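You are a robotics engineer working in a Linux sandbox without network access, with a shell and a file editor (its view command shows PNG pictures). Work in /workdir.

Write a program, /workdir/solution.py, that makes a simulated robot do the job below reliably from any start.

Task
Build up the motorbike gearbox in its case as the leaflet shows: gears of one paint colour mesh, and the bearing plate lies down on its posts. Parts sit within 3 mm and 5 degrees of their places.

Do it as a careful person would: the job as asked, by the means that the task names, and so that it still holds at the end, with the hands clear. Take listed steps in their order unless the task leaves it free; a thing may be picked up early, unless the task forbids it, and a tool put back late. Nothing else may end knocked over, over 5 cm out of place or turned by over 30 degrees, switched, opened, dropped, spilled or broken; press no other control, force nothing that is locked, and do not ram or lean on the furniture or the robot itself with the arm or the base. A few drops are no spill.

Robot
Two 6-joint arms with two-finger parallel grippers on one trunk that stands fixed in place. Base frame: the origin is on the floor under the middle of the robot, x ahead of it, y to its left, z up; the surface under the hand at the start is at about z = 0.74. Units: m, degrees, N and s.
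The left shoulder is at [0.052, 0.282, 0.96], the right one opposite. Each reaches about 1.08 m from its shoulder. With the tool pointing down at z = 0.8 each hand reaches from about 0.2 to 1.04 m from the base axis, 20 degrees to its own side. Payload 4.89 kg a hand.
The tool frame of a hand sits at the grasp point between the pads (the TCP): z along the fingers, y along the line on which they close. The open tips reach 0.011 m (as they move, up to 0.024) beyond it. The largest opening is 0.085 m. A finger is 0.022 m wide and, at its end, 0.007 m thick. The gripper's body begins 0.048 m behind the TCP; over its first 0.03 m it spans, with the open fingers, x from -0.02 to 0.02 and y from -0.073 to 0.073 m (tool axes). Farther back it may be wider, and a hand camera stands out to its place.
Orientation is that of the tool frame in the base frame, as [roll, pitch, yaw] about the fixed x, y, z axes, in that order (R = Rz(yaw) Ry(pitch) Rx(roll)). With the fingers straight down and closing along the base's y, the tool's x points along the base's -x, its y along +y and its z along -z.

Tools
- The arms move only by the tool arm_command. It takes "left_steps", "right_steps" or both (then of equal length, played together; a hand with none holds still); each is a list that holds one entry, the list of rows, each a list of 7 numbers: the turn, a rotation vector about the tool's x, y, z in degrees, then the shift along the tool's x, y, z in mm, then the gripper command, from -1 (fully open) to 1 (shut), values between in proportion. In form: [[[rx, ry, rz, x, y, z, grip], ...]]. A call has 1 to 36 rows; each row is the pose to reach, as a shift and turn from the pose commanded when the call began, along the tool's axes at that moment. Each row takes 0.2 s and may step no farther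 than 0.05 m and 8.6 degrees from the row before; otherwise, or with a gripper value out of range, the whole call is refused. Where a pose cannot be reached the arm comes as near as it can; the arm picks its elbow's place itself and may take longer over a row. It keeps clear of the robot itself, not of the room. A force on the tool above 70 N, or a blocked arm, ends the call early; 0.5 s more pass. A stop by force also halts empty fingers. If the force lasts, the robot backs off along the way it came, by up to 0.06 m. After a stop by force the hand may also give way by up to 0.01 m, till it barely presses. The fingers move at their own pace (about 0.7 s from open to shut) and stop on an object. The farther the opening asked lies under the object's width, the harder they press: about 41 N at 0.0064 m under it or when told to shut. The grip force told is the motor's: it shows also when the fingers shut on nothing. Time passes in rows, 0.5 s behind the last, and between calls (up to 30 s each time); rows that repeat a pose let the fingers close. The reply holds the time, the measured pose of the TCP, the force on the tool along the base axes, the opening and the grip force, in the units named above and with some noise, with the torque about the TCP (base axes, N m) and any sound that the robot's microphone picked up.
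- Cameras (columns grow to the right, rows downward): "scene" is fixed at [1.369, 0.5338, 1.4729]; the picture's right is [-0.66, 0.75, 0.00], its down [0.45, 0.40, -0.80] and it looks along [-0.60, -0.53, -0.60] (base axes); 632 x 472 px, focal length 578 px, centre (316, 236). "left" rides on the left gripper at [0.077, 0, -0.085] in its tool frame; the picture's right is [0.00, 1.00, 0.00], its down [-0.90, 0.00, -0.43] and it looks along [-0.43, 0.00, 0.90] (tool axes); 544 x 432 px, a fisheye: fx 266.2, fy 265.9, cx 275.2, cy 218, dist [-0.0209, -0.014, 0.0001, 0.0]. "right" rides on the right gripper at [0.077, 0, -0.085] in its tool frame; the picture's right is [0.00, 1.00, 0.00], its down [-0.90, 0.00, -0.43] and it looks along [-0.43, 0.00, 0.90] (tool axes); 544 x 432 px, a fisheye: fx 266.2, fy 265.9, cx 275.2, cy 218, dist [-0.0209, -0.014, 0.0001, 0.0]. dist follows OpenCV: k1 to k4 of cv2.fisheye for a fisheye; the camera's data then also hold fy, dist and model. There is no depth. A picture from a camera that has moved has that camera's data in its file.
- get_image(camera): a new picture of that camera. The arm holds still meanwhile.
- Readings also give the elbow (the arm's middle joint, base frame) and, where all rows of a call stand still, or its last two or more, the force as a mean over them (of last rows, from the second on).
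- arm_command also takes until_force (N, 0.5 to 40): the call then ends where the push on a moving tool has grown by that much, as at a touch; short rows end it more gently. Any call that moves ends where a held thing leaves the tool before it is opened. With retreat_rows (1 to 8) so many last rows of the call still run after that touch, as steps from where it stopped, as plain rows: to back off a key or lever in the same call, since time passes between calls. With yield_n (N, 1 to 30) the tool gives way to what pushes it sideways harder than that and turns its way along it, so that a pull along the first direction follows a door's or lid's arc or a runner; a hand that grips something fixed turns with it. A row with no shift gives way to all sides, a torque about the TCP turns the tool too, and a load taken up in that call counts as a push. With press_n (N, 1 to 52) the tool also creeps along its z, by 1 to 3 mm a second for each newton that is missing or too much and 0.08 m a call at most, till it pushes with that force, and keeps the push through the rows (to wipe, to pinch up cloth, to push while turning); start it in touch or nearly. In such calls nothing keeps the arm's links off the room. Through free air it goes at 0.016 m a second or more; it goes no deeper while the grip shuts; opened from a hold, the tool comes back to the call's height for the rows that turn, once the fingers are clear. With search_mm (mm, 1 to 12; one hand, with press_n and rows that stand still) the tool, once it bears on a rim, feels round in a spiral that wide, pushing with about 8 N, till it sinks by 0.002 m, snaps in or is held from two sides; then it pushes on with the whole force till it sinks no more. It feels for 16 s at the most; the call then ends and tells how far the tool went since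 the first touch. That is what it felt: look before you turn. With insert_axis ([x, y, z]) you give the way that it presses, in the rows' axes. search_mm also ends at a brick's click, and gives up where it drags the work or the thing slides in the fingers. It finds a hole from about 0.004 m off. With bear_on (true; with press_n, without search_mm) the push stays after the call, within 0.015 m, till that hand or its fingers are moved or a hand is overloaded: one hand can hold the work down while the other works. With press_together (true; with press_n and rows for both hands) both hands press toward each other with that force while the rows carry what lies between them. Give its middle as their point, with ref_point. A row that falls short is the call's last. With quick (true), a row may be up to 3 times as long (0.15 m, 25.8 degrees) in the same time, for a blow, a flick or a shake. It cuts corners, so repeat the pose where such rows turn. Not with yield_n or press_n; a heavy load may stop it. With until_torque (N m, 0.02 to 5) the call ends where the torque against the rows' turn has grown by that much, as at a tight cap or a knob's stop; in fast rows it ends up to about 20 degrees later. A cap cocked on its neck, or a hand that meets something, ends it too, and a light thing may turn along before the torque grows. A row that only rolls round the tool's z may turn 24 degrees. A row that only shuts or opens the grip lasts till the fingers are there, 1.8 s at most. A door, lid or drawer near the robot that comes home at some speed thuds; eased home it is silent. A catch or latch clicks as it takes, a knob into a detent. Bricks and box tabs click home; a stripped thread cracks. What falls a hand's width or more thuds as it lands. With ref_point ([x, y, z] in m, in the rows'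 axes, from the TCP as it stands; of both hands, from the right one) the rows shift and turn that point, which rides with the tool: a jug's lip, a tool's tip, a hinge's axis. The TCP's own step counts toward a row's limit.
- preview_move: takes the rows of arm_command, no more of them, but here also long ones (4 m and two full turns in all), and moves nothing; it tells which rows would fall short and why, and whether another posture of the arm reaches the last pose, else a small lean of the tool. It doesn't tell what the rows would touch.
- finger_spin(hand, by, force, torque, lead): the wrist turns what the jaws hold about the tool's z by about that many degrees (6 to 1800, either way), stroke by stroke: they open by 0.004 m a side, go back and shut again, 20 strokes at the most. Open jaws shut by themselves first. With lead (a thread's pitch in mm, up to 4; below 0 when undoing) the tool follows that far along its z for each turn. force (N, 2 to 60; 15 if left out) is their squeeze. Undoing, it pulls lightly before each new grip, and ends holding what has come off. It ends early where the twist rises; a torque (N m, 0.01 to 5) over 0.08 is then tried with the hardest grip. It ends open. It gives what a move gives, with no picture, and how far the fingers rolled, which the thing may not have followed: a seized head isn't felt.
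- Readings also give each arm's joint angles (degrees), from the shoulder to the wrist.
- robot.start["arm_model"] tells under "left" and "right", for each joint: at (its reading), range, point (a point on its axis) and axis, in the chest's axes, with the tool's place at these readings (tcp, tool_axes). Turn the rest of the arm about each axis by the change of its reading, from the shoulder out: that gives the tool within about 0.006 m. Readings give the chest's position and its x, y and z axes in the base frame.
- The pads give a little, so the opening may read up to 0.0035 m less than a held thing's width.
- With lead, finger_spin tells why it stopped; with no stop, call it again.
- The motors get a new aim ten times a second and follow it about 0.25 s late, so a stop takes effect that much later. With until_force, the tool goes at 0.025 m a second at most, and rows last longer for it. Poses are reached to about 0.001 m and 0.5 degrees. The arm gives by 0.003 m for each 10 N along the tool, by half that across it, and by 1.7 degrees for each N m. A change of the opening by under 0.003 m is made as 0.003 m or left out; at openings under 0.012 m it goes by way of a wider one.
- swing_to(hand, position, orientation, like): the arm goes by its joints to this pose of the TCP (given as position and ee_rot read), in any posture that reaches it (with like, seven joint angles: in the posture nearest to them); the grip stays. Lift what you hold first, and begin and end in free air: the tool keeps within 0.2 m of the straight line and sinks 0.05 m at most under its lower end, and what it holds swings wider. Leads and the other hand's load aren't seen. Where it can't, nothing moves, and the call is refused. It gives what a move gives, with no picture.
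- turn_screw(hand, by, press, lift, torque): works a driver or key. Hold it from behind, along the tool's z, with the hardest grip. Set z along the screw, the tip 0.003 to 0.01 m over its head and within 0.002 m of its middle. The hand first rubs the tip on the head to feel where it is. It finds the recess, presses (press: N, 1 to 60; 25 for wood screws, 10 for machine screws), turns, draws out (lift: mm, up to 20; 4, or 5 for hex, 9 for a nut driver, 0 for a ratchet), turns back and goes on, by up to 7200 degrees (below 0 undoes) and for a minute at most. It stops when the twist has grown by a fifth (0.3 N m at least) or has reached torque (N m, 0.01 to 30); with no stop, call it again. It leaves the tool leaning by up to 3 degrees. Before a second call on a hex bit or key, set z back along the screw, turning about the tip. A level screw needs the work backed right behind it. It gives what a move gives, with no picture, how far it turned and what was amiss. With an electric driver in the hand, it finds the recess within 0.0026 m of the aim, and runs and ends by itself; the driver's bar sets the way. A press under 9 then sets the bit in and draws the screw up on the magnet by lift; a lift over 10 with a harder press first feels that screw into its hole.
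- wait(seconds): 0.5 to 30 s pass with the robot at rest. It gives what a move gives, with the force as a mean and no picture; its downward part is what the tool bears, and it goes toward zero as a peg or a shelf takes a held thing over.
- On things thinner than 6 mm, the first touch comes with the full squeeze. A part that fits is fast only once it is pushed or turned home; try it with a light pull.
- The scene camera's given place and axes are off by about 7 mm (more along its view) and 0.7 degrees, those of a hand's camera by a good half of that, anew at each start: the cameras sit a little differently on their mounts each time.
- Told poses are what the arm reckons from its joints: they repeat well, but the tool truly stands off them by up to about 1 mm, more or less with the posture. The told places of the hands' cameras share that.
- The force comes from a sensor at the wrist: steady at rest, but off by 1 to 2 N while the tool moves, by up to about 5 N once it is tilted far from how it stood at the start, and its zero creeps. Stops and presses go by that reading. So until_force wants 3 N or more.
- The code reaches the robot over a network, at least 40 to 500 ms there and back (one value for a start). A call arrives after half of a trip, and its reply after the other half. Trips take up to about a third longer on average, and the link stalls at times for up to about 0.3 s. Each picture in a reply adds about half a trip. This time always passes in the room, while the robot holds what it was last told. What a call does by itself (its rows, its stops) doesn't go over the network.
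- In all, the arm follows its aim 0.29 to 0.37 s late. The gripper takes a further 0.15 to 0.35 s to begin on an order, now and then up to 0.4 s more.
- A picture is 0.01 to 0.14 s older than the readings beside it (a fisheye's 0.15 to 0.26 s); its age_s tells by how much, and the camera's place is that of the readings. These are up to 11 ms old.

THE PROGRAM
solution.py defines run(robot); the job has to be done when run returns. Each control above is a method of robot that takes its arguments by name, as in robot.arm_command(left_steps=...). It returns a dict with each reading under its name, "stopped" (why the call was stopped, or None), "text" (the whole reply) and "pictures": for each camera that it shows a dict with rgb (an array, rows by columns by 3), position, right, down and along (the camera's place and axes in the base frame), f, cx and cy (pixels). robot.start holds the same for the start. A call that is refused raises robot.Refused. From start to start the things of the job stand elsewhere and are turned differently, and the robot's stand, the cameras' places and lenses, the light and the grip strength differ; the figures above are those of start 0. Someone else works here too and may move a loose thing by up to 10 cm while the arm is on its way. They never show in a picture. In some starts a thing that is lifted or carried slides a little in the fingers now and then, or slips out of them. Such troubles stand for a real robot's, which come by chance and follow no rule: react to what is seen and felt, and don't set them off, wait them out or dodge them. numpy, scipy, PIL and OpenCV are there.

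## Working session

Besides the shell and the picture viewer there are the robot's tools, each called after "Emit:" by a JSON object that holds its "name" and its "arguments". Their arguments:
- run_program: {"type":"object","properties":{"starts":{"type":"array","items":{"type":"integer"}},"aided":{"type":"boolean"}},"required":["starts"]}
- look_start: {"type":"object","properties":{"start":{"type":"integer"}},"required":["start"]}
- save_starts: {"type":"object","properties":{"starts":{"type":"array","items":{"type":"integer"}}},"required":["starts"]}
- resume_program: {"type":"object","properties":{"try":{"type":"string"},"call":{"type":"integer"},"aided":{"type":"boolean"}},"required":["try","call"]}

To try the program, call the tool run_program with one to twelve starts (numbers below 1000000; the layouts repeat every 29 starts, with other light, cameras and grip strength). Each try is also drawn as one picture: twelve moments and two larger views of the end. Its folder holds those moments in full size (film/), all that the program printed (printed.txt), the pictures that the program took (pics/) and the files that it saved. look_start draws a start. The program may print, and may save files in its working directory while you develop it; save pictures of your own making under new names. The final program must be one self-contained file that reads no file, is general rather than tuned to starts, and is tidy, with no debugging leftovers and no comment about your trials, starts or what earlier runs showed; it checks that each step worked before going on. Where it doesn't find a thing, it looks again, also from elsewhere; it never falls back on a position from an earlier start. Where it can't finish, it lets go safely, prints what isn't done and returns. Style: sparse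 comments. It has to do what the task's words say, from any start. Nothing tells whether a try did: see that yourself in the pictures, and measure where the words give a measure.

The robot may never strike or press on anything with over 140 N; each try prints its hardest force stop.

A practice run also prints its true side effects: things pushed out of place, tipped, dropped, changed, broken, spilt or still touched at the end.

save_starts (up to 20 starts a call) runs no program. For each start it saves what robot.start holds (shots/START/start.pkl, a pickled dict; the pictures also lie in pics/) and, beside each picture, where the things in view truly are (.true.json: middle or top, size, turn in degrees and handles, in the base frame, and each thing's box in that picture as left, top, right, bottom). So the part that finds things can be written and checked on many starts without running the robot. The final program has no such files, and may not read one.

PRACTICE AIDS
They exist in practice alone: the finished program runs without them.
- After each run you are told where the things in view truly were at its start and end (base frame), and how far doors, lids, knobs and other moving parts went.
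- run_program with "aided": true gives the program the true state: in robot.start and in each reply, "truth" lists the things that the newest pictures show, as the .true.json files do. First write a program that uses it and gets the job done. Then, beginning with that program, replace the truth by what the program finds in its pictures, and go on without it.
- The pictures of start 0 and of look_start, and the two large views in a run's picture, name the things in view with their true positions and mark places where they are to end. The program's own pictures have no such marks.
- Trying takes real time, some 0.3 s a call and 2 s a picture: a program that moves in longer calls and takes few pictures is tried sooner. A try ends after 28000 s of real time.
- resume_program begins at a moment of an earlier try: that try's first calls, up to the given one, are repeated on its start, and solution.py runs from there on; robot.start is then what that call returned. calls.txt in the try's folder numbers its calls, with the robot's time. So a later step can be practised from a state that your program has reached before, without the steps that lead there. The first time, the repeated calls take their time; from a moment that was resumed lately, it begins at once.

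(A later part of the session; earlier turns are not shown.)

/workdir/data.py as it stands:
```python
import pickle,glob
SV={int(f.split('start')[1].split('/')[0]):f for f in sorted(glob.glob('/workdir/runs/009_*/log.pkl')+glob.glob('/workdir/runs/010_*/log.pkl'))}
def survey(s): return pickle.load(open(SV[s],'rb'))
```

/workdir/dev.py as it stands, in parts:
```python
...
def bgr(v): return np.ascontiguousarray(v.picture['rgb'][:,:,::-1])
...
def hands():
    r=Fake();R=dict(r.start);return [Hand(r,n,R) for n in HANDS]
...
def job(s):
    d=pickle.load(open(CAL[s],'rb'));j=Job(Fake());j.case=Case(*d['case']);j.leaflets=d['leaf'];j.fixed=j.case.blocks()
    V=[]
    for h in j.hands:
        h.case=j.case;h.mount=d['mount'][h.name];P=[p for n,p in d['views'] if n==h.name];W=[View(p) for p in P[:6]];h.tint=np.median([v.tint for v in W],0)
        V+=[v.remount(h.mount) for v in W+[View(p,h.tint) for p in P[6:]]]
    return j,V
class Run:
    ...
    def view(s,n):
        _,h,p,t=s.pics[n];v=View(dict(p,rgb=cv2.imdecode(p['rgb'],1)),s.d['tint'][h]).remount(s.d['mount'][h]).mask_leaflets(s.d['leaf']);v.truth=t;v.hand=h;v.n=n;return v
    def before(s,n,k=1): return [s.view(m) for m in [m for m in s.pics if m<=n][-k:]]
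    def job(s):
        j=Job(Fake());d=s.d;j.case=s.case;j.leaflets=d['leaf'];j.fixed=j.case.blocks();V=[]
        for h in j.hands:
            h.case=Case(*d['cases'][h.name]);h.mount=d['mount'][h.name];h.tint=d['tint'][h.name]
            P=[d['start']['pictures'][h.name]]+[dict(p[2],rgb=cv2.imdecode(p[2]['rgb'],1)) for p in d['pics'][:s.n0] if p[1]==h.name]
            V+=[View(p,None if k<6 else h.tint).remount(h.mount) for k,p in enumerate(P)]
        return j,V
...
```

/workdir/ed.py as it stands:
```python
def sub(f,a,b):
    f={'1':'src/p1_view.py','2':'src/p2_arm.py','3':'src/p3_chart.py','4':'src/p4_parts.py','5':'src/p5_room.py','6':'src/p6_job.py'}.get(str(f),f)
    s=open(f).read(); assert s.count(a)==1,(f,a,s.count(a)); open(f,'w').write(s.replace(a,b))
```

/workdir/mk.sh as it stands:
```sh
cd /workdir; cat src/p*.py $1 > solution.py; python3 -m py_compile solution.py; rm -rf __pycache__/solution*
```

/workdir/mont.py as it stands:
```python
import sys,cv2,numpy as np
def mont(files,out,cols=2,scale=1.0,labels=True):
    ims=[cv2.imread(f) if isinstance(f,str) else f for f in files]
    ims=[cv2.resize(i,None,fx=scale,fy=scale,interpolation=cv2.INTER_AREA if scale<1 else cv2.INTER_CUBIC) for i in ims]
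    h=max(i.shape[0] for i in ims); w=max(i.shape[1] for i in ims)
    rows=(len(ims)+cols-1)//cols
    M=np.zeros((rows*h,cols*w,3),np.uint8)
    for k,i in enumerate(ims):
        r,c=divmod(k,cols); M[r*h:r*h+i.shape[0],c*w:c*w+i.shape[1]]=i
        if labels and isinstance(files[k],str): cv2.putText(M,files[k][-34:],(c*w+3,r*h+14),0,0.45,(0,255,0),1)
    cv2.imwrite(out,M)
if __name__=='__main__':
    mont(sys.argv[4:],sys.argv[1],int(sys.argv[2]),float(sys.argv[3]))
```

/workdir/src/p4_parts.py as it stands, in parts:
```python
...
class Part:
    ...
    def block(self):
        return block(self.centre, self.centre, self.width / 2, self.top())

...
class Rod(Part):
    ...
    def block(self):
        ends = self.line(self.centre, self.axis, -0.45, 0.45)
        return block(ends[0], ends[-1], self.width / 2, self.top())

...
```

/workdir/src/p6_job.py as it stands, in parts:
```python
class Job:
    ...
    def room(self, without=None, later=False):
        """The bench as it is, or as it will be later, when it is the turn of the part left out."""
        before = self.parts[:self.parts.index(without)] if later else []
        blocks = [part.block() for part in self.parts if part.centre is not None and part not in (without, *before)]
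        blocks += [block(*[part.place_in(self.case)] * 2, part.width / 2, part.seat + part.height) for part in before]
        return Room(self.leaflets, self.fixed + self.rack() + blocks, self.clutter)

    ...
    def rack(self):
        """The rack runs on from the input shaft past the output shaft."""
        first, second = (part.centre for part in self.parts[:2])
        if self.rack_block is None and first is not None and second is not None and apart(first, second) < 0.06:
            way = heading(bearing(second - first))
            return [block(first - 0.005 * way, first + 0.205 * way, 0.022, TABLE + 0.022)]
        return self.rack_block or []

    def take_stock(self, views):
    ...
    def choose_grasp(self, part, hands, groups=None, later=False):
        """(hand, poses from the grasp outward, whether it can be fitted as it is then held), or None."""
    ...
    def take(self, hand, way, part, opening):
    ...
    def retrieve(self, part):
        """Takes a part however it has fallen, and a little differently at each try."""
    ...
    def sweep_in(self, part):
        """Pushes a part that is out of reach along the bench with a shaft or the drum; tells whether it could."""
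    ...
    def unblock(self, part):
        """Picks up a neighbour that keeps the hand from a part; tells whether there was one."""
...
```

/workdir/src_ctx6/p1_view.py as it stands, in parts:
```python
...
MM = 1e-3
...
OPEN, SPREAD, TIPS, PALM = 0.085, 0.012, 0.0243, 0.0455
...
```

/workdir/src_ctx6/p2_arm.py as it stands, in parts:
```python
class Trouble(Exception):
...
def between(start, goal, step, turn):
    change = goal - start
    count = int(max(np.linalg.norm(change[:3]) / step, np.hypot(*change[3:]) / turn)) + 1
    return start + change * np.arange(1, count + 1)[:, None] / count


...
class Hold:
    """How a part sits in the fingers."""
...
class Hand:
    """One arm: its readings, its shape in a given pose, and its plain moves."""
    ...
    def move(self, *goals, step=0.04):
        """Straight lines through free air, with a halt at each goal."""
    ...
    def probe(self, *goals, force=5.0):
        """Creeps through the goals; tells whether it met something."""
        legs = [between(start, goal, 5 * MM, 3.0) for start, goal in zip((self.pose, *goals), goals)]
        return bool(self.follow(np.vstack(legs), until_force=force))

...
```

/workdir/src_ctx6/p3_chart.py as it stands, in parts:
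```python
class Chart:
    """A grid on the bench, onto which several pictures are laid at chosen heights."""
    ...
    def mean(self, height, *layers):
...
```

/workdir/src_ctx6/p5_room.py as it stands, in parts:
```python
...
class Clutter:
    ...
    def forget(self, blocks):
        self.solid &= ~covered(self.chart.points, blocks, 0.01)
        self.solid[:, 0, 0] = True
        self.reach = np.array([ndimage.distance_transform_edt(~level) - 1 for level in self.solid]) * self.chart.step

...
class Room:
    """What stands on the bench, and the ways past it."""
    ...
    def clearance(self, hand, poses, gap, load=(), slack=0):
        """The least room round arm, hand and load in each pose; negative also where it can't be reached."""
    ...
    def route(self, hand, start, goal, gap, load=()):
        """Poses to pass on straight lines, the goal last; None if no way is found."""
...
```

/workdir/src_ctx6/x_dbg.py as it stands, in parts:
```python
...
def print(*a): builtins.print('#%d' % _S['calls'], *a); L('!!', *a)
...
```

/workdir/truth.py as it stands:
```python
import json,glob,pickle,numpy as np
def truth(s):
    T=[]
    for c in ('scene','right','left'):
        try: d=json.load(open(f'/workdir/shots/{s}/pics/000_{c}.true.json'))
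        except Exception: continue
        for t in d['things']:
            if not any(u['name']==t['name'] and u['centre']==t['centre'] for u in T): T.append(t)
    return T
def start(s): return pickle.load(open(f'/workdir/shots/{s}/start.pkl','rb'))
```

```bash
cd /workdir && python3 - <<'E'
from ed import sub
sub(4,"0.08, 0.03) for v","0.05, 0.015) for v")
E
sed -n 1,75p runs/029_start50/dbg.txt | cut -c1-190
```

```text
65 127s stock; missing: [] [ 792.5 -152.5  740. ] 87.7
69 163s inspect selector drum 0.64 [ 931.8 -155.4  789. ] [0.0, 0.0, 1.0] true[ 0.2  0.4 -0. ] tilt 0 yaw -60.0
73 170s inspect output shaft 0.65 [800.4  13.5 795. ] [0.0, 0.0, 1.0] true[ 0.6  0.5 -0. ] tilt 0 yaw 86.0
77 178s inspect input shaft 0.46 [745.3  17.4 795. ] [0.0, 0.0, 1.0] true[ 0.7  0.6 -0. ] tilt 0 yaw 86.0
84 198s inspect case dowel 0.81 [1049.5  -31.3  753. ] [0.0, 0.0, 1.0] true[ 0.5  1.3 -0. ] tilt 0 yaw -4.0
91 224s   took left [744.6  17.4 822.4   0.   10. ] gap 13.9 hold [ 4.3 -0.  27.6]
101 251s   set down [660.7  -3.  881.7  -0.3   9.9]
108 274s inspect case dowel 0.00 [ 993.6 -104.2  753. ] [0.0, 0.0, 1.0] true[-1.6 43.2 -8. ] tilt 90 yaw 128.0
122 308s inspect case dowel 0.58 [992.3 -61.5 745. ] [0.81, 0.59, 0.0] true[-0.3  0.5  0. ] tilt 90 yaw 128.0
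126 312s inspect case dowel 0.60 [992.5 -61.3 745. ] [0.8, 0.6, 0.0] true[-0.5  0.3  0. ] tilt 90 yaw 128.0
133 332s   took left [671.8  -2.5 816.4   0.   10. ] gap 13.9 hold [ 4.3 -0.  27.5]
148 372s inspect case dowel 0.78 [965.7 -77.1 745. ] [0.81, 0.59, 0.0] true[-0.7 -0.9  0. ] tilt 90 yaw 126.0
154 393s inspect case dowel 0.77 [965.9 -77.  745. ] [0.81, 0.59, 0.0] true[-0.9 -1.   0. ] tilt 90 yaw 126.0
159 405s   took left [671.6  -2.3 816.1 -20.   10. ] gap 13.9 hold [ 3.7  0.  27.2]
174 444s inspect case dowel 0.77 [939.1 -89.9 745. ] [0.88, 0.47, 0.0] true[-1.1 -1.1  0. ] tilt 90 yaw 119.0
180 464s inspect case dowel 0.75 [938.9 -90.2 745. ] [0.87, 0.49, 0.0] true[-0.9 -0.8  0. ] tilt 90 yaw 119.0
185 476s   took left [671.8  -2.4 816.  -20.   10. ] gap 13.9 hold [ 4.2 -0.  26.9]
202 520s inspect case dowel 0.00 [964.1 -88.1 745. ] [0.84, 0.54, 0.0] true[-16.1 -12.9   0. ] tilt 90 yaw 126.0
216 556s inspect case dowel 0.78 [948.9 -99.1 745. ] [0.8, 0.6, 0.0] true[-0.9 -1.9  0. ] tilt 90 yaw 126.0
222 575s inspect case dowel 0.78 [949.  -99.3 745. ] [0.8, 0.6, 0.0] true[-1.  -1.7  0. ] tilt 90 yaw 126.0
227 587s   took left [671.6  -2.3 816.3 -20.   10. ] gap 13.9 hold [ 3.8 -0.  27.3]
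244 622s inspect case dowel 0.00 [976.5 -92.3 745. ] [0.79, 0.61, 0.0] true[-20.5 -17.7   0. ] tilt 90 yaw -54.0
258 656s inspect case dowel 0.84 [ 956.2 -108.5  745. ] [0.82, 0.58, 0.0] true[-0.2 -1.5  0. ] tilt 90 yaw -54.0
262 659s inspect case dowel 0.85 [ 956.2 -108.7  745. ] [0.81, 0.58, 0.0] true[-0.2 -1.3  0. ] tilt 90 yaw -54.0
267 672s   took left [672.3  -1.9 816.2 110.  -10. ] gap 13.9 hold [-3.5  0.  27.5]
282 710s inspect case dowel 0.00 [ 985.7 -100.7  745. ] [0.87, 0.49, 0.0] true[-22.7 -15.3   0. ] tilt 90 yaw -58.0
296 747s inspect case dowel 0.83 [ 963.4 -114.2  745. ] [0.86, 0.52, 0.0] true[-0.4 -1.8  0. ] tilt 90 yaw -58.0
300 750s inspect case dowel 0.83 [ 963.2 -114.2  745. ] [0.85, 0.53, 0.0] true[-0.2 -1.8  0. ] tilt 90 yaw -58.0
305 763s   took left [673.2  -3.7 816.  130.   10. ] gap 13.9 hold [ 4.3  0.  27.5]
320 802s inspect case dowel 0.00 [ 988.2 -108.2  745. ] [0.73, 0.69, 0.0] true[-13.2 -12.8   0. ] tilt 90 yaw -52.0
334 837s inspect case dowel 0.81 [ 975.4 -119.4  745. ] [0.79, 0.62, 0.0] true[-0.4 -1.6  0. ] tilt 90 yaw -52.0
338 841s inspect case dowel 0.67 [ 975.5 -119.1  745. ] [0.8, 0.61, 0.0] true[-0.5 -1.9  0. ] tilt 90 yaw -52.0
343 854s   took left [673.4  -3.9 815.6 130.   10. ] gap 13.9 hold [ 3.7 -0.  27.3]
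358 891s inspect case dowel 0.81 [997.9 -99.4 745. ] [0.88, 0.47, 0.0] true[ 0.1 -1.6  0. ] tilt 90 yaw -61.0
362 894s inspect case dowel 0.85 [998.5 -99.6 745. ] [0.88, 0.48, 0.0] true[-0.5 -1.4  0. ] tilt 90 yaw -61.0
368 921s inspect selector drum 0.66 [ 932.2 -155.5  789. ] [0.0, 0.0, 1.0] true[-0.2  0.5 -0. ] tilt 0 yaw -60.0
373 930s   took right [ 931.9 -155.5  831.6    0.     5. ] gap 29.6 hold [ 3.6 -0.  43. ]
378 940s   set down [ 908.1 -212.6  881.6   -0.2    5. ]
383 950s inspect input shaft 0.46 [671.3  -4.4 788.1] [-0.0, 0.0, 1.0] true[0.7 0.4 0.9] tilt 0 yaw 77.0
388 960s   took right [671.3  -4.4 815.3   0.    0. ] gap 13.6 hold [ 0.1 -0.  27.2]
390 963s   slide [0. 0. 0.] true[0.6 0.8 1.1] tilt 0 yaw 165.0
392 970s   lowered [ 0.  -0.1 -0.8 -0.1 -0.1]
399 980s   felt -0.6
404 989s inspect output shaft 0.00 [797.9  12.6 795. ] [0.0, 0.0, 1.0] true[-11.9  -0.6  -0. ] tilt 7 yaw 86.0
415 1015s inspect output shaft 0.08 [788.6  11.2 795. ] [0.0, 0.0, 1.0] true[-2.6  0.8 -0. ] tilt 7 yaw 86.0
419 1023s inspect output shaft 0.00 [785.2 -36.4 789. ] [0.0, 0.0, 1.0] true[ 0.8 48.4  6. ] tilt 7 yaw 86.0
426 1037s inspect output shaft 0.38 [784.7  10.9 789. ] [0.0, 0.0, 1.0] true[1.3 1.1 6. ] tilt 7 yaw 86.0
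431 1048s   took right [784.7  10.9 816.2 110.    0. ] gap 13.9 hold [ 0.2  0.  27.3]
433 1051s   slide [0. 0. 0.] true[0.1 0.6 6.3] tilt 1 yaw 63.0
438 1061s   lowered [-0.1  0.7 -0.9 -0.2  0.3]
444 1070s   felt -0.5
447 1076s inspect white output gear 0.98 [ 730.  -389.3  746. ] [0.0, 0.0, 1.0] true[ 1.   0.3 -0. ] tilt 0 yaw 65.0
452 1085s   took right [ 730.  -389.3  762.6   90.     0. ] gap 59.2 hold [-0.2  0.  17.3]
454 1088s   slide [ 0.1 -0.1  0. ] true[ 0.9  0.3 -0.3] tilt 1 yaw 62.0
456 1094s   lowered [-0.4 -0.3 -1.4  0.4 -0.2]
462 1106s   felt -0.4
465 1111s inspect white input gear 0.92 [ 911.8 -276.5  746. ] [0.0, 0.0, 1.0] true[ 0.2  0.5 -0. ] tilt 0 yaw -90.0
470 1120s   took right [ 911.8 -276.5  767.1   90.     0. ] gap 28.4 hold [ 0.2  0.  20.8]
472 1124s   slide [0. 0. 0.] true[ 0.   1.  -0.3] tilt 1 yaw -92.0
476 1132s   lowered [-0.2 -0.5 -0.4 -0.3  0. ]
482 1144s   felt -0.3
485 1151s inspect yellow output gear 0.98 [ 590.5 -446.2  746. ] [0.0, 0.0, 1.0] true[ 0.5  0.2 -0. ] tilt 0 yaw 54.0
490 1161s   took right [ 590.7 -446.2  764.4   -0.   -15. ] gap 53.9 hold [-4.6  0.  18.2]
494 1168s   set down [ 650.5 -362.9  792.3   -0.3  -15.2]
497 1171s inspect yellow output gear 1.00 [ 643.2 -362.6  746. ] [0.0, 0.0, 1.0] true[-0.2  0.6  0. ] tilt 0 yaw 53.0
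502 1181s     {} [ 643.7 -362.9  801.5] [-0.6, -0.3, -0.8] 0.0429 stopped in row 7 (right hand): the held thing left the tool; the commanded pose is now the measured one
502 1181s !! Trying again: the yellow output gear slipped out of the fingers.
511 1199s inspect yellow output gear 0.98 [ 644.  -362.8  746. ] [0.0, 0.0, 1.0] true[ 1.   0.8 -0. ] tilt 0 yaw 53.0
516 1208s   took right [ 644.  -362.8  763.7  110.     0. ] gap 53.9 hold [ 0.1 -0.  17.9]
518 1212s   slide [ 0.1 -0.1  0. ] true[ 0.8 -0.3 -0.2] tilt 1 yaw 31.0
521 1218s   lowered [-0.5 -0.2  0.1  0.1  0. ]
527 1230s   felt -0.5
530 1235s inspect yellow input gear 0.91 [ 924.2 -420.   746. ] [0.0, 0.0, 1.0] true[-0.2  0.  -0. ] tilt 0 yaw 29.0
535 1245s   took right [ 924.2 -420.   766.6   90.     0. ] gap 33.1 hold [-0.1  0.  20.7]
537 1248s   slide [-0.2 -0.7  0. ] true[-0.1  0.2 -0.7] tilt 0 yaw 26.0
```

```bash
cd /workdir && awk '$1>=84 && $1<=102' runs/029_start50/all.txt | cut -c1-230; ls runs/029_start50 runs/029_start50/film; cat > t19.py <<'E'
from dev import *
r=Run('029_start50')
for n in (77,84,108,126,404):
    v=r.before(n)[0]
    print(n,[(t['name'],t['centre'].round(4).tolist(),t['tilt'],t['yaw']) for t in v.truth if 'rack' in t['name'] or 'shaft' in t['name']])
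v=r.before(84,2);print([(t['name'],t['centre'].round(3).tolist()) for t in v[1].truth]);print(r.d['leaf'])
cv2.imwrite('v/a.png',np.hstack([bgr(v[1]),bgr(r.before(108)[0])]))
E
rm -f v/a.png; python3 t19.py
```

```text
85 r 22 [  50.6  -17.8 -122.7 -297.9  131.5 -664.9   -1. ] -> [ 490.4 -498.3 1146.4] [179.7, -5.0, 161.3] [0.5, 0.1, -0.1] 0.0853 
86 r 4 [  1.1  -4.9 -18.7  46.2 -81.1  10.   -1. ] -> [ 419.7 -559.9 1140.3] [-179.9, 0.1, 179.8] [-0.1, -0.1, 0.1] 0.0853 
87 l 19 [   0.4  -10.    -0.1 -320.4 -543.4  260.4   -1. ] -> [739.6  16.3 876.9] [-179.9, 9.8, -179.9] [0.7, 0.5, -0.4] 0.0853 
88 l 1 [0.  0.  0.  0.  0.  0.  0.4] -> [739.6  16.5 877.1] [-179.9, 9.9, -179.9] [0.5, 0.3, -0.2] 0.0252 
89 l 12 [-0.1 -0.1  0.1  4.5  1.  54.7  0.4] until_force=5.0 -> [744.8  17.9 822.9] [-179.9, 9.9, -179.9] [-0.4, 0.5, -0.4] 0.0252 
90 l 1 [0. 0. 0. 0. 0. 0. 1.] -> [744.7  17.9 822.9] [-179.9, 9.9, -179.9] [-0.1, 1.1, -0.2] 0.0139 
91 l 7 [ -0.1  -0.1   0.1  -4.2  -0.1 -53.6   1. ] -> [739.6  18.  876.8] [180.0, 10.2, 179.7] [0.6, 0.2, -1.6] 0.0139 
92 l 15 [  20.3  -38.2   35.  -275.2   -3.3   83.8    1. ] -> [1025.1   14.   842.5] [179.7, 50.0, 140.0] [0.7, 1.1, -2.3] 0.0139 
93 l 8 [ 0.3  0.   0.  29.8 -0.6 25.8  1. ] until_force=5.0 -> [1025.2   13.2  803.2] [-179.6, 49.8, 140.1] [1.1, 1.2, -2.0] 0.0139 
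94 l 20 [ -0.2  -0.    0.2   0.1 -98.    0.6   1. ] until_force=10 -> [962.4 -62.3 803.1] [179.7, 49.9, 139.5] [0.6, 1.7, -2.7] 0.0139 
95 l 7 [  0.1  -0.   -0.1 -30.6   8.1 -25.8   1. ] -> [967.3 -56.4 843.4] [179.7, 49.9, 139.5] [0.5, 1.1, -2.7] 0.0139 
96 l 19 [ -20.3   38.3  -35.7  133.1  -87.6 -172.5    1. ] -> [744.8  17.2 852.6] [-179.7, 9.9, -179.8] [0.2, 0.1, -1.6] 0.0139 
97 l 7 [-0.3 -0.1  0.2  6.1  0.4 33.6  1. ] until_force=3.5 -> [745.1  17.4 837.4] [-179.7, 9.9, -179.8] [0.6, 0.3, -1.2] 0.0139 stopped in row 5 (left hand): the force on the tool changed by as much as was asked; the commanded po
98 l 3 [ -0.3   0.    0.2  70.5 -19.8 -21.8   1. ] -> [671.4  -2.6 846.2] [179.6, 10.0, -179.9] [0.8, 0.4, -1.5] 0.0139 
99 l 7 [ 0.4  0.1  0.1  5.2 -0.1 32.9  1. ] until_force=3.5 -> [671.7  -3.2 817.1] [-179.7, 9.8, 179.7] [1.0, 0.4, 0.0] 0.0139 stopped in row 7 (left hand): the force on the tool changed by as much as was asked; the commanded pose
100 l 1 [0.  0.  0.  0.  0.  0.  0.3] -> [671.7  -3.2 817.1] [-179.7, 9.8, 179.7] [0.5, 0.5, -0.1] 0.0296 
101 l 6 [ -0.3  -0.    0.1   0.   -0.3 -66.    0.3] -> [660.7  -3.  881.7] [179.5, 9.9, 179.6] [0.5, 0.4, -1.2] 0.0296 
102 l 18 [   0.5    9.9   -0.4  196.6  563.9 -291.6    0.3] -> [ 418.9  560.3 1138. ] [-179.6, 0.0, 179.9] [0.3, 0.1, 0.0] 0.0296 
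runs/029_start50:
all.txt
calls.txt
dbg.txt
film
film.png
log.pkl
pics
printed.txt
solution.py

runs/029_start50/film:
00_0s.png
01_59s.png
02_95s.png
03_192s.png
04_279s.png
05_432s.png
06_598s.png
07_875s.png
08_1023s.png
09_1260s.png
10_1473s.png
11_1791s.pngTraceback (most recent call last):
  File "/workdir/t19.py", line 5, in <module>
    print(n,[(t['name'],t['centre'].round(4).tolist(),t['tilt'],t['yaw']) for t in v.truth if 'rack' in t['name'] or 'shaft' in t['name']])
                        ^^^^^^^^^^^^^^^^^
AttributeError: 'list' object has no attribute 'round'. Did you mean: 'count'?
```

View /workdir/v/a.png

```text
The path /workdir/v/a.png does not exist. Please provide a valid path.
```

```bash
cd /workdir && sed -i "s/t\['centre'\].round([34]).tolist()/t['centre']/g" t19.py; rm -f v/a.png; python3 t19.py
```

```text
77 [('input shaft', [0.746, 0.018, 0.795], 0, 86.0), ('output shaft', [0.801, 0.014, 0.795], 0, 86.0)]
84 [('input shaft', [0.746, 0.018, 0.795], 0, 86.0), ('output shaft', [0.801, 0.014, 0.795], 0, 86.0)]
108 [('input shaft', [0.673, -0.004, 0.789], 0, 85.0), ('output shaft', [0.786, 0.012, 0.795], 7, 86.0)]
126 [('input shaft', [0.673, -0.004, 0.789], 0, 85.0), ('output shaft', [0.786, 0.012, 0.795], 7, 86.0)]
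404 [('input shaft', [0.793, -0.158, 0.801], 0, 165.0), ('output shaft', [0.786, 0.012, 0.795], 7, 86.0)]
[('input shaft', [0.746, 0.018, 0.795]), ('output shaft', [0.801, 0.014, 0.795]), ('selector drum', [0.932, -0.155, 0.789]), ('first input gear', [0.912, -0.276, 0.746]), ('first output gear', [0.731, -0.389, 0.746]), ('second input gear', [0.924, -0.42, 0.746]), ('second output gear', [0.591, -0.446, 0.746]), ('third input gear', [0.634, -0.178, 0.746]), ('third output gear', [1.012, -0.33, 0.746]), ('fourth input gear', [0.681, -0.253, 0.746]), ('fourth output gear', [0.878, -0.346, 0.746]), ('thrust collar', [0.766, -0.319, 0.745]), ('case dowel', [0.907, 0.117, 0.753]), ('thrust collar', [0.712, -0.098, 0.745]), ('case dowel', [1.05, -0.03, 0.753]), ('bearing plate', [0.782, 0.205, 0.745])]
[array([ 0.593, -0.122, -3.518]), array([ 0.579, -0.73 , -2.225]), array([   0.84 ,    0.581, -182.115])]
```

View /workdir/v/a.png

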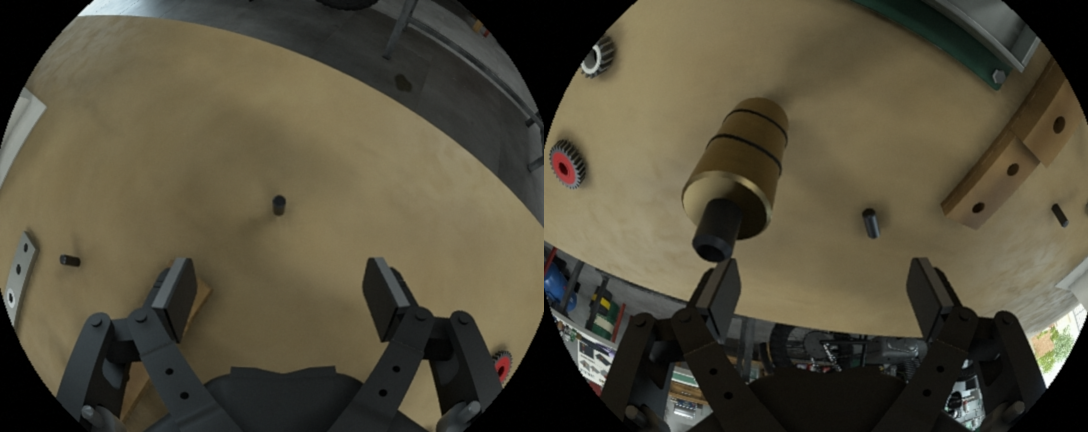

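```bash
cd /workdir && cat > t19.py <<'E'
from dev import *
r=Run('029_start50');I=[]
for ns in ([71,73,75,77],[n for n in r.pics if 400<n<427]):
    V=[r.view(n) for n in ns if n in r.pics];ch=Chart(V,(.68,-.06),(1.0,.08),.0005)
    c=ch.mean(.022,'b','g','r');I.append(np.uint8(np.moveaxis(c,0,-1).clip(0,1)**.8*255).swapaxes(0,1))
cv2.imwrite('v/a.png',np.vstack(I))
E
rm -f v/a.png; python3 t19.py
```

```text
(no output)
```

View /workdir/v/a.png

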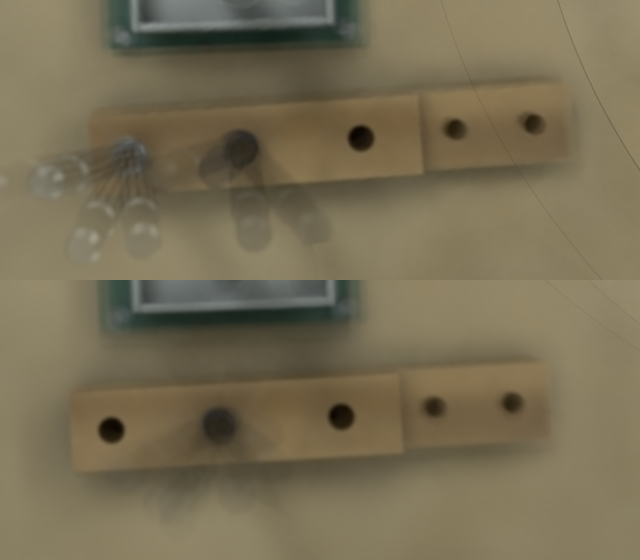

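```bash
cd /workdir; cat kin.py; grep -E "^(92|95|96)[^0-9]" runs/029_start50/calls.txt | cut -c1-1500
```

```text
"""kinematic dry run: perception replaced by truth, contacts faked"""
from dev import *
class R:
    Refused=KeyError
    def __init__(s,n): s.start=start(0); s.r={k:v for k,v in s.start.items() if k!='pictures'}; s.n=0
    def arm_command(s,**k):
        s.n+=1;h=[h for h in HANDS if h+'_steps' in k][0];row=np.array(k[h+'_steps'][0]);Q=Rotation.from_euler('xyz',s.r[h+'_ee_rot'],degrees=True)
        d=np.diff(np.vstack([np.zeros(7),row]),axis=0);W=Rotation.from_rotvec(np.vstack([np.zeros(3),row[:,:3]]),degrees=True)
        assert len(row)<=36 and np.linalg.norm(d[:,3:6],axis=1).max()<50 and np.degrees((W[:-1].inv()*W[1:]).magnitude()).max()<8.6
        s.r[h+'_position']=s.r[h+'_position']+Q.apply(row[-1,3:6])*1e-3;s.r[h+'_ee_rot']=(Q*Rotation.from_rotvec(row[-1,:3],degrees=True)).as_euler('xyz',degrees=True)
        s.r[h+'_finger_gap']=max(.0425*(1-row[-1,6]),s.w);return dict(s.r,stopped=None)
for c in (Part,Rod): c.inspect=lambda s,v:(1,s.centre,s.axis)
for c in (Ring,Plate,Rod): c.slide=Part.slide
class FV:
    def mask_leaflets(s,*a): return s
Hand.look=lambda s:FV()
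ph=Job.press_home;Job.press_home=lambda s,p:ph(s,p)*0
tk=Job.take
def take(s,h,w,p,o):
    s.robot.w=p.width;tk(s,h,w,p,o);O.append('%s:%s%s'%(short(p.name),h.name[0],'%+d'%w[0][4] if w[0][4] else ''))
Job.take=take
ps=Job.plan_sweep
def plan(s,p,q):
    r=ps(s,p,q);O.append('<sweep %s %d@%d yaw%d lean%d>'%(short(p.name),np.linalg.norm(r[3])*1e3,bearing(r[3]),r[2][3],r[2][4]) if r else '<NO SWEEP %s>'%short(p.name));return r
Job.plan_sweep=plan
rt=Room.route
def route(s,h,a,b,g,l=()):
    r=rt(s,h,a,b,g,l)
    if r is None: print('no route',h.name,a,b,g,len(l),(s.clearance(h,np.linspace(a,b,12),g,l)*1e3).round())
    return r
Room.route=route
Job.search=Job.compare=lambda *a:[]
for n in map(int,sys.argv[1:]) if len(sys.argv)>1 else sorted(CAL):
    G=sorted(f.split('/')[1] for f in glob.glob('runs/*_start*/log.pkl') if f[5:8]>='025' and int(f.split('start')[1].split('/')[0])%29==n)
    if G:
        r=R(n);r.w=0;j=Job(r);O=[];k,V=Run(G[-1]).job();k.take_stock(V);t0=time.time()
        for a in ('case','leaflets','fixed','clutter','parts'): setattr(j,a,getattr(k,a))
    else:
        r=R(n);r.w=0;j=Job(r);T=truth(n%29);O=[];t0=time.time();j.case,j.leaflets=layout(n);j.fixed=j.case.blocks()
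        j.clutter=Clutter.__new__(Clutter);j.clutter.chart=ch=Chart([],(0.25,-0.85),(1.2,0.85),4*MM);m=n if n in CAL else 18;S=pickle.load(open('v/stock%d.pkl'%m,'rb'))[1]
        loc=j.case.local(ch.points);c=np.clip(np.int32(np.round((layout(m)[0].place(loc)[...,:2]-(.25,-.85))/.004)),0,np.subtract(S.shape[1:],1))
        j.clutter.solid=S[:,c[...,0],c[...,1]]&((loc[...,0]<-.3)&(loc[...,1]<.18)&(loc[...,1]>-.25)|(m==n))
        for p in j.parts:
            t=[t for t in T if myname(t['name'])==p.name]
            if not t: p.skip=1;continue
            t=t[0];T.remove(t);p.centre=np.array(t['centre'])
            if 'plate' in p.name: p.axis=heading(t['yaw'])
            elif t['tilt']>45: p.axis=heading(t['yaw']+90)
    j.rack_block=j.rack();j.clutter.forget(j.room().blocks)
    for h in j.hands: h.case=j.case;h.move(h.rest)
    for f,p in [(f,p) for f in (j.bring_in_reach,j.fit) for p in j.parts if not hasattr(p,'skip')]:
        try: j.persist(f,p)
        except Trouble as e: print(e);j.hand.hold=None
    j.finish();print(n,r.n,'%.0fs'%(time.time()-t0),*[o for k,o in enumerate(O) if O[k-2:k]!=[o,o] and (o[-1] not in 'lr' or o[:4] in ('sedr','bepl','insh','oush'))])
92 228.3 s arm_command
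95 237.6 s arm_command
96 242.2 s arm_command
```

```bash
cd /workdir && cat > t19.py <<'E'
from dev import *
r=Run('029_start50');j,V=r.job();j.take_stock(V);j.rack_block=j.rack();j.clutter.forget(j.room().blocks)
print(r.d['start']['chest position'],r.d['start']['arm_model']['left']['point'][0])
h=j.hands[0];p=j.parts[0];h.hold=Hold(p,np.array([.7446,.0174,.8224,0,10]),.0139);p.centre=None
o=j.parts[1];print(o.centre,o.block());R=Room([], [o.block()],None);R2=Room([],j.rack(),None)
P=[np.array(x)*(MM,MM,MM,1,1) for x in ([739.6,18,876.8,0,10],[1025,14,842.5,-40,50],[1025,14,803,-40,50],[962.4,-62.3,803,-40,50],[967.3,-56.4,843.4,-40.5,49.9],[744.6,17.4,852.4,0,10])]
for k,(a,b) in enumerate(zip(P,P[1:])):
    W=j.room().route(h,a,b,.0139,h.hold.balls) if k in(0,4) else [b];print(k,W)
    for c,d in zip([a]+W,W):
        L=between(c,d,.04,7);print('  ',*[(Q.clearance(h,L,.0139,h.hold.balls,1)*1e3).round() for Q in (R,R2)])
E
python3 t19.py
```

```text
[0.0001, -0.0001, 0.96] [0.06, 0.42, 0.0]
[0.801 0.014 0.795] [0.801 0.014 0.801 0.014 0.007 0.844]
0 [array([ 0.74 ,  0.018,  0.977,  0.   , 10.   ]), array([  1.025,   0.014,   0.843, -40.   ,  50.   ])]
   [40. 40. 40.] [40. 40. 40.]
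   [40. 28. 40. 40. 40. 40. 40. 40. 40.] [40. 40. 40. 40. 40. 40. 40. 40. 40.]
1 [array([  1.025,   0.014,   0.803, -40.   ,  50.   ])]
   [40.] [40.]
2 [array([  0.962,  -0.062,   0.803, -40.   ,  50.   ])]
   [40. 39. 27.] [32. 21. 20.]
3 [array([  0.967,  -0.056,   0.843, -40.5  ,  49.9  ])]
   [30. 33.] [40. 40.]
4 [array([  0.932,  -0.027,   0.882, -40.5  ,  49.9  ]), array([ 0.721, -0.033,  0.879,  7.213,  2.88 ]), array([ 0.745,  0.017,  0.852,  0.   , 10.   ])]
   [25. 33.] [40. 40.]
   [31. 40. 40. 40. 36. 25. 27. 35. 40. 40.] [40. 40. 40. 40. 40. 40. 40. 40. 40. 40.]
   [40. 35.] [28. 14.]
```

```bash
cd /workdir && python3 - <<'E'
from ed import sub
sub(6,'''    def retrieve(self, part):
        """Takes a part however it has fallen, and a little differently at each try."""
''','''    def retrieve(self, part):
        """Takes a part however it has fallen, a little differently at each try; tells whether there was a way."""
''')
sub(6,'''        if np.isinf(merit):
            part.misleads += [part.centre] * (4 if part.askew else 1)
            raise Trouble(f'the {part.name} lies where the fingers cannot get at it')
        part.askew = True
        self.take(hand, way, part, opening)
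''','''        if np.isfinite(merit):
            part.askew = True
            self.take(hand, way, part, opening)
        return np.isfinite(merit)
''')
sub(6,"def unblock(self, part):","def unblock(self, part, groups):")
sub(6,"self.choose_grasp(part, self.hands), place","self.choose_grasp(part, self.hands, groups), place")
sub(6,'''        grasp = self.choose_grasp(part, [self.hand], 12) or self.choose_grasp(part, self.hands, 12)
        if part.askew:
            self.retrieve(part)
        elif grasp or not self.sweep_in(part):
            grasp = grasp or self.choose_grasp(part, self.hands)
            if grasp:
                self.take(*grasp[:2], part, part.width + SPREAD)
            elif not self.unblock(part):
                self.retrieve(part)
''','''        for groups in () if part.askew else (12, None):
            grasp = self.choose_grasp(part, [self.hand], 12) or self.choose_grasp(part, self.hands, groups)
            if grasp:
                return self.take(*grasp[:2], part, part.width + SPREAD)
            if self.unblock(part, groups) or part.lying and self.retrieve(part) or groups and self.sweep_in(part):
                return
        if not self.retrieve(part):
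            part.misleads += [part.centre] * (4 if part.askew else 1)
            raise Trouble(f'the {part.name} lies where the fingers cannot get at it')
''')
E
cat > src/x_hit.py <<'E'

def run(robot):
    h = Hand(robot, 'left', dict(robot.start)); h.grip = 1.0
    def show(tag):
        t = [t for t in robot.get_image(camera='scene')['truth'] if t['name'] in ('output shaft',) or 'dowel' in t['name'] and t['centre'][0] > .95]
        print(tag, (h.pose * (1e3, 1e3, 1e3, 1, 1)).round(), [(u['centre'], u['tilt']) for u in t])
    P = lambda *x: np.array(x) * (MM, MM, MM, 1, 1)
    show('s')
    a, b = h.pose, P(962.4, -62.3, 803, -40, 50)
    for k in range(1, 6):
        h.probe(a + (b - a) * k / 5, force=10); show('sweep')
    h.move(P(967.3, -56.4, 843.4, -40.5, 49.9), step=.015); show('up')
    h.move(P(932, -27, 882, -40.5, 49.9)); show('a')
    a, b = h.pose, P(721, -33, 879, 7.2, 2.9)
    for k in range(1, 9):
        h.move(a + (b - a) * k / 8); show('b')
    h.move(P(744.6, 17.4, 852.4, 0, 10)); show('c')
E
sh mk.sh src/x_hit.py
```

```text
(no output)
```

Emit:
{"name": "resume_program", "arguments": {"try": "029_start50", "call": 93, "aided": true}}

```text
start 50: the program ran to its end; ended at 257 s after 33 calls; force stops 0; side effects: gb input is still touched; picture: runs/030_start50/film.png
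truly, at the start (base frame, m): input shaft middle [0.746, 0.018, 0.795], turned 86.0 degrees; output shaft middle [0.801, 0.014, 0.795], turned 86.0 degrees; selector drum middle [0.932, -0.155, 0.789], turned -60.0 degrees; first input gear middle [0.912, -0.276, 0.746], turned -90.0 degrees; first output gear middle [0.731, -0.389, 0.746], turned 65.0 degrees; second input gear middle [0.924, -0.42, 0.746], turned 29.0 degrees; second output gear middle [0.591, -0.446, 0.746], turned 54.0 degrees; third input gear middle [0.634, -0.178, 0.746], turned 162.0 degrees; third output gear middle [1.012, -0.33, 0.746], turned 54.0 degrees; fourth input gear middle [0.681, -0.253, 0.746], turned 26.0 degrees; fourth output gear middle [0.878, -0.346, 0.746], turned 170.0 degrees; thrust collar middle [0.766, -0.319, 0.745], turned -119.0 degrees; case dowel middle [0.907, 0.117, 0.753], turned -62.0 degrees; thrust collar middle [0.712, -0.098, 0.745], turned -11.0 degrees; case dowel middle [1.05, -0.03, 0.753], turned -4.0 degrees; bearing plate middle [0.782, 0.205, 0.745], turned 179.0 degrees
truly, at the end (base frame, m): input shaft middle [0.746, 0.017, 0.825], turned 85.0 degrees; output shaft middle [0.801, 0.014, 0.795], turned 86.0 degrees; selector drum middle [0.932, -0.155, 0.789], turned -60.0 degrees; first input gear middle [0.912, -0.276, 0.746], turned -90.0 degrees; first output gear middle [0.731, -0.389, 0.746], turned 65.0 degrees; second input gear middle [0.924, -0.42, 0.746], turned 29.0 degrees; second output gear middle [0.591, -0.446, 0.746], turned 54.0 degrees; third input gear middle [0.634, -0.178, 0.746], turned 162.0 degrees; third output gear middle [1.012, -0.33, 0.746], turned 54.0 degrees; fourth input gear middle [0.681, -0.253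, 0.746], turned 26.0 degrees; fourth output gear middle [0.878, -0.346, 0.746], turned 170.0 degrees; thrust collar middle [0.766, -0.319, 0.745], turned -119.0 degrees; case dowel middle [0.907, 0.117, 0.753], turned -62.0 degrees; thrust collar middle [0.712, -0.098, 0.745], turned -11.0 degrees; case dowel middle [0.999, -0.074, 0.745], turned -40.0 degrees; bearing plate middle [0.782, 0.205, 0.745], turned 179.0 degrees
s [1025.   13.  803.  -40.   50.] [([0.801, 0.014, 0.795], 0), ([1.05, -0.03, 0.753], 0)]
sweep [1013.   -2.  802.  -40.   50.] [([0.801, 0.014, 0.795], 0), ([1.041, -0.041, 0.753], 0)]
sweep [1000.  -17.  804.  -40.   50.] [([0.801, 0.014, 0.795], 0), ([1.019, -0.064, 0.745], 90)]
sweep [988. -32. 804. -40.  50.] [([0.801, 0.014, 0.795], 0), ([1.006, -0.071, 0.745], 90)]
sweep [974. -48. 803. -40.  50.] [([0.801, 0.014, 0.795], 0)]
sweep [963. -62. 803. -40.  50.] [([0.801, 0.014, 0.795], 0), ([0.999, -0.074, 0.745], 90)]
up [967. -56. 844. -40.  50.] [([0.801, 0.014, 0.795], 0), ([0.999, -0.074, 0.745], 90)]
a [931. -27. 882. -41.  50.] [([0.801, 0.014, 0.795], 0), ([0.999, -0.074, 0.745], 90)]
b [905. -27. 881. -34.  44.] [([0.801, 0.014, 0.795], 0), ([0.999, -0.074, 0.745], 90)]
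b [880. -28. 881. -29.  38.] [([0.801, 0.014, 0.795], 0), ([0.999, -0.074, 0.745], 90)]
b [853. -30. 881. -23.  33.] [([0.801, 0.014, 0.795], 0), ([0.999, -0.074, 0.745], 90)]
b [826. -30. 880. -17.  26.] [([0.801, 0.014, 0.795], 0), ([0.999, -0.074, 0.745], 90)]
b [800. -31. 880. -11.  21.] [([0.801, 0.014, 0.795], 0), ([0.999, -0.074, 0.745], 90)]
b [774. -32. 880.  -5.  15.] [([0.801, 0.014, 0.795], 0), ([0.999, -0.074, 0.745], 90)]
b [747. -32. 879.   1.   9.] [([0.801, 0.014, 0.795], 0), ([0.999, -0.074, 0.745], 90)]
b [721. -33. 879.   7.   3.] [([0.801, 0.014, 0.795], 0), ([0.999, -0.074, 0.745], 90)]
c [745.  17. 853.  -0.  10.] [([0.801, 0.014, 0.795], 0), ([0.999, -0.074, 0.745], 90)]
```

```bash
cd /workdir && cat > src/x_hit.py <<'E'

def run(robot):
    h = Hand(robot, 'left', dict(robot.start)); h.grip = 1.0
    def show(tag):
        t = [t for t in robot.get_image(camera='scene')['truth'] if 'shaft' in t['name']]
        print(tag, (h.pose * (1e3, 1e3, 1e3, 1, 1)).round(), [(u['centre'], u['tilt']) for u in t])
    P = lambda *x: np.array(x) * (MM, MM, MM, 1, 1)
    show('s')
    h.probe(P(962.4, -62.3, 803, -40, 50), force=10); show('sweep')
    h.move(P(967.3, -56.4, 803, -40.5, 49.9), P(967.3, -56.4, 843.4, -40.5, 49.9), step=.015); show('up')
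    W = [P(932, -27, 882, -40.5, 49.9), P(721, -33, 879, 7.2, 2.9), P(744.6, 17.4, 852.4, 0, 10)]
    for w in W + W[1::-1] + [P(967.3, -56.4, 843.4, -40.5, 49.9)]:
        h.move(w); show('leg')
    h.move(*W); show('all')
E
sh mk.sh src/x_hit.py
```

```text
(no output)
```

Emit:
{"name": "resume_program", "arguments": {"try": "029_start50", "call": 93, "aided": true}}

```text
start 50: the program crashed; ended at 242 s after 8 calls; force stops 0; side effects: none; picture: runs/031_start50/film.png
truly, at the start (base frame, m): input shaft middle [0.746, 0.018, 0.795], turned 86.0 degrees; output shaft middle [0.801, 0.014, 0.795], turned 86.0 degrees; selector drum middle [0.932, -0.155, 0.789], turned -60.0 degrees; first input gear middle [0.912, -0.276, 0.746], turned -90.0 degrees; first output gear middle [0.731, -0.389, 0.746], turned 65.0 degrees; second input gear middle [0.924, -0.42, 0.746], turned 29.0 degrees; second output gear middle [0.591, -0.446, 0.746], turned 54.0 degrees; third input gear middle [0.634, -0.178, 0.746], turned 162.0 degrees; third output gear middle [1.012, -0.33, 0.746], turned 54.0 degrees; fourth input gear middle [0.681, -0.253, 0.746], turned 26.0 degrees; fourth output gear middle [0.878, -0.346, 0.746], turned 170.0 degrees; thrust collar middle [0.766, -0.319, 0.745], turned -119.0 degrees; case dowel middle [0.907, 0.117, 0.753], turned -62.0 degrees; thrust collar middle [0.712, -0.098, 0.745], turned -11.0 degrees; case dowel middle [1.05, -0.03, 0.753], turned -4.0 degrees; bearing plate middle [0.782, 0.205, 0.745], turned 179.0 degrees
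truly, at the end (base frame, m): input shaft middle [0.693, -0.031, 0.754], turned 124.0 degrees; output shaft middle [0.801, 0.014, 0.795], turned 86.0 degrees; selector drum middle [0.932, -0.155, 0.789], turned -60.0 degrees; first input gear middle [0.912, -0.276, 0.746], turned -90.0 degrees; first output gear middle [0.731, -0.389, 0.746], turned 65.0 degrees; second input gear middle [0.924, -0.42, 0.746], turned 29.0 degrees; second output gear middle [0.591, -0.446, 0.746], turned 54.0 degrees; third input gear middle [0.634, -0.178, 0.746], turned 162.0 degrees; third output gear middle [1.012, -0.33, 0.746], turned 54.0 degrees; fourth input gear middle [0.681, -0.253, 0.746], turned 26.0 degrees; fourth output gear middle [0.878, -0.346, 0.746], turned 170.0 degrees; thrust collar middle [0.766, -0.319, 0.745], turned -119.0 degrees; case dowel middle [0.907, 0.117, 0.753], turned -62.0 degrees; thrust collar middle [0.712, -0.098, 0.745], turned -11.0 degrees; case dowel middle [0.985, -0.09, 0.745], turned -45.0 degrees; bearing plate middle [0.782, 0.205, 0.745], turned 179.0 degrees
s [1025.   13.  803.  -40.   50.] [([1.039, 0.0, 0.783], 40), ([0.801, 0.014, 0.795], 0)]
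sweep [962. -63. 803. -40.  50.] [([0.976, -0.076, 0.782], 40), ([0.801, 0.014, 0.795], 0)]
up [968. -56. 843. -40.  50.] [([0.982, -0.07, 0.823], 40), ([0.801, 0.014, 0.795], 0)]
leg [932. -27. 882. -41.  50.] [([0.946, -0.04, 0.862], 40), ([0.801, 0.014, 0.795], 0)]
Traceback (most recent call last):
  File "solution.py", line 1791, in run
    h.move(w); show('leg')
    ~~~~~~^^^
  File "solution.py", line 387, in move
    raise Trouble(f'the {self.name} arm fell short of its aim ({stopped or "out of reach"})')
<run_path>.Trouble: the left arm fell short of its aim (stopped in row 11 (left hand): the held thing left the tool; the commanded pose is now the measured one)
```

```bash
cd /workdir && python3 - <<'E'
from ed import sub
sub('src/x_hit.py',"""    for w in W + W[1::-1] + [P(967.3, -56.4, 843.4, -40.5, 49.9)]:
        h.move(w); show('leg')
    h.move(*W); show('all')
""","""    h.move(*W[:2]); show('two')
    h.move(W[2]); show('last')
""")
E
sh mk.sh src/x_hit.py
```

```text
(no output)
```

Emit:
{"name": "resume_program", "arguments": {"try": "029_start50", "call": 93, "aided": true}}

```text
start 50: the program ran to its end; ended at 244 s after 9 calls; force stops 0; side effects: gb input is still touched; picture: runs/032_start50/film.png
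truly, at the start (base frame, m): input shaft middle [0.746, 0.018, 0.795], turned 86.0 degrees; output shaft middle [0.801, 0.014, 0.795], turned 86.0 degrees; selector drum middle [0.932, -0.155, 0.789], turned -60.0 degrees; first input gear middle [0.912, -0.276, 0.746], turned -90.0 degrees; first output gear middle [0.731, -0.389, 0.746], turned 65.0 degrees; second input gear middle [0.924, -0.42, 0.746], turned 29.0 degrees; second output gear middle [0.591, -0.446, 0.746], turned 54.0 degrees; third input gear middle [0.634, -0.178, 0.746], turned 162.0 degrees; third output gear middle [1.012, -0.33, 0.746], turned 54.0 degrees; fourth input gear middle [0.681, -0.253, 0.746], turned 26.0 degrees; fourth output gear middle [0.878, -0.346, 0.746], turned 170.0 degrees; thrust collar middle [0.766, -0.319, 0.745], turned -119.0 degrees; case dowel middle [0.907, 0.117, 0.753], turned -62.0 degrees; thrust collar middle [0.712, -0.098, 0.745], turned -11.0 degrees; case dowel middle [1.05, -0.03, 0.753], turned -4.0 degrees; bearing plate middle [0.782, 0.205, 0.745], turned 179.0 degrees
truly, at the end (base frame, m): input shaft middle [0.745, 0.017, 0.824], turned 86.0 degrees; output shaft middle [0.801, 0.014, 0.795], turned 86.0 degrees; selector drum middle [0.932, -0.155, 0.789], turned -60.0 degrees; first input gear middle [0.912, -0.276, 0.746], turned -90.0 degrees; first output gear middle [0.731, -0.389, 0.746], turned 65.0 degrees; second input gear middle [0.924, -0.42, 0.746], turned 29.0 degrees; second output gear middle [0.591, -0.446, 0.746], turned 54.0 degrees; third input gear middle [0.634, -0.178, 0.746], turned 162.0 degrees; third output gear middle [1.012, -0.33, 0.746], turned 54.0 degrees; fourth input gear middle [0.681, -0.253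, 0.746], turned 26.0 degrees; fourth output gear middle [0.878, -0.346, 0.746], turned 170.0 degrees; thrust collar middle [0.766, -0.319, 0.745], turned -119.0 degrees; case dowel middle [0.907, 0.117, 0.753], turned -62.0 degrees; thrust collar middle [0.712, -0.098, 0.745], turned -11.0 degrees; case dowel middle [0.996, -0.077, 0.745], turned -43.0 degrees; bearing plate middle [0.782, 0.205, 0.745], turned 179.0 degrees
s [1025.   13.  803.  -40.   50.] [([1.039, 0.0, 0.783], 40), ([0.801, 0.014, 0.795], 0)]
sweep [962. -63. 803. -40.  50.] [([0.976, -0.076, 0.783], 40), ([0.801, 0.014, 0.795], 0)]
up [968. -56. 843. -41.  50.] [([0.981, -0.07, 0.823], 40), ([0.801, 0.014, 0.795], 0)]
two [720. -34. 879.   7.   3.] [([0.718, -0.034, 0.851], 7), ([0.801, 0.014, 0.795], 0)]
last [744.  18. 852.   0.  10.] [([0.745, 0.017, 0.824], 0), ([0.801, 0.014, 0.795], 0)]
```

```bash
cd /workdir && rm src/x_hit.py; (timeout 560 python3 kin.py 21 5 10 11 > v/k1.txt 2>&1 &  timeout 560 python3 kin.py 16 18 4 8 28 > v/k2.txt 2>&1; wait); cat v/k1.txt v/k2.txt | cut -c1-400
```

```text
21 353 16s <sweep cado 98@-130 yaw-40 lean45> insh:l-10 insh:r oush:r yeouge:r-15 reouge:r+25 cado:r+30 sedr:r+5 bepl:l bepl:r
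5 358 14s <sweep reouge 53@-130 yaw-40 lean45> sedr:l insh:l oush:l yeinge:l+15 reouge:r+30 blouge:r+35 thco:l+20 cado:l-5 sedr:l bepl:l
10 332 11s <sweep reouge 52@119 yaw29 lean45> insh:r insh:r oush:r reouge:r+30 reinge:r-15 blouge:r+5 sedr:r bepl:r
11 356 12s <sweep thco 67@119 yaw30 lean40> sedr:r insh:r oush:l whinge:r+30 yeouge:r-15 yeinge:r+30 reouge:r+30 thco:l-50 sedr:r bepl:l
16 333 11s sedr:l+5 insh:l oush:l blinge:r+10 thco:l+35 cado:l-25 cado:l-15 sedr:l bepl:l
18 361 12s <sweep reouge 53@140 yaw50 lean45> insh:r insh:r oush:r yeinge:l+20 reouge:r+30 blouge:r+5 thco:r+5 cado:r-55 sedr:r bepl:l
4 286 4s insh:r oush:r sedr:l sedr:l-55 bepl:r
the thrust collar was not found
the thrust collar was not found
8 256 3s insh:l oush:l sedr:l-55 bepl:l
28 322 7s insh:l oush:l whinge:r+10 thco:l+35 cado:r+5 sedr:r sedr:r-55 bepl:l
```

```bash
cd /workdir && sh mk.sh src/x_dbg.py
```

```text
(no output)
```

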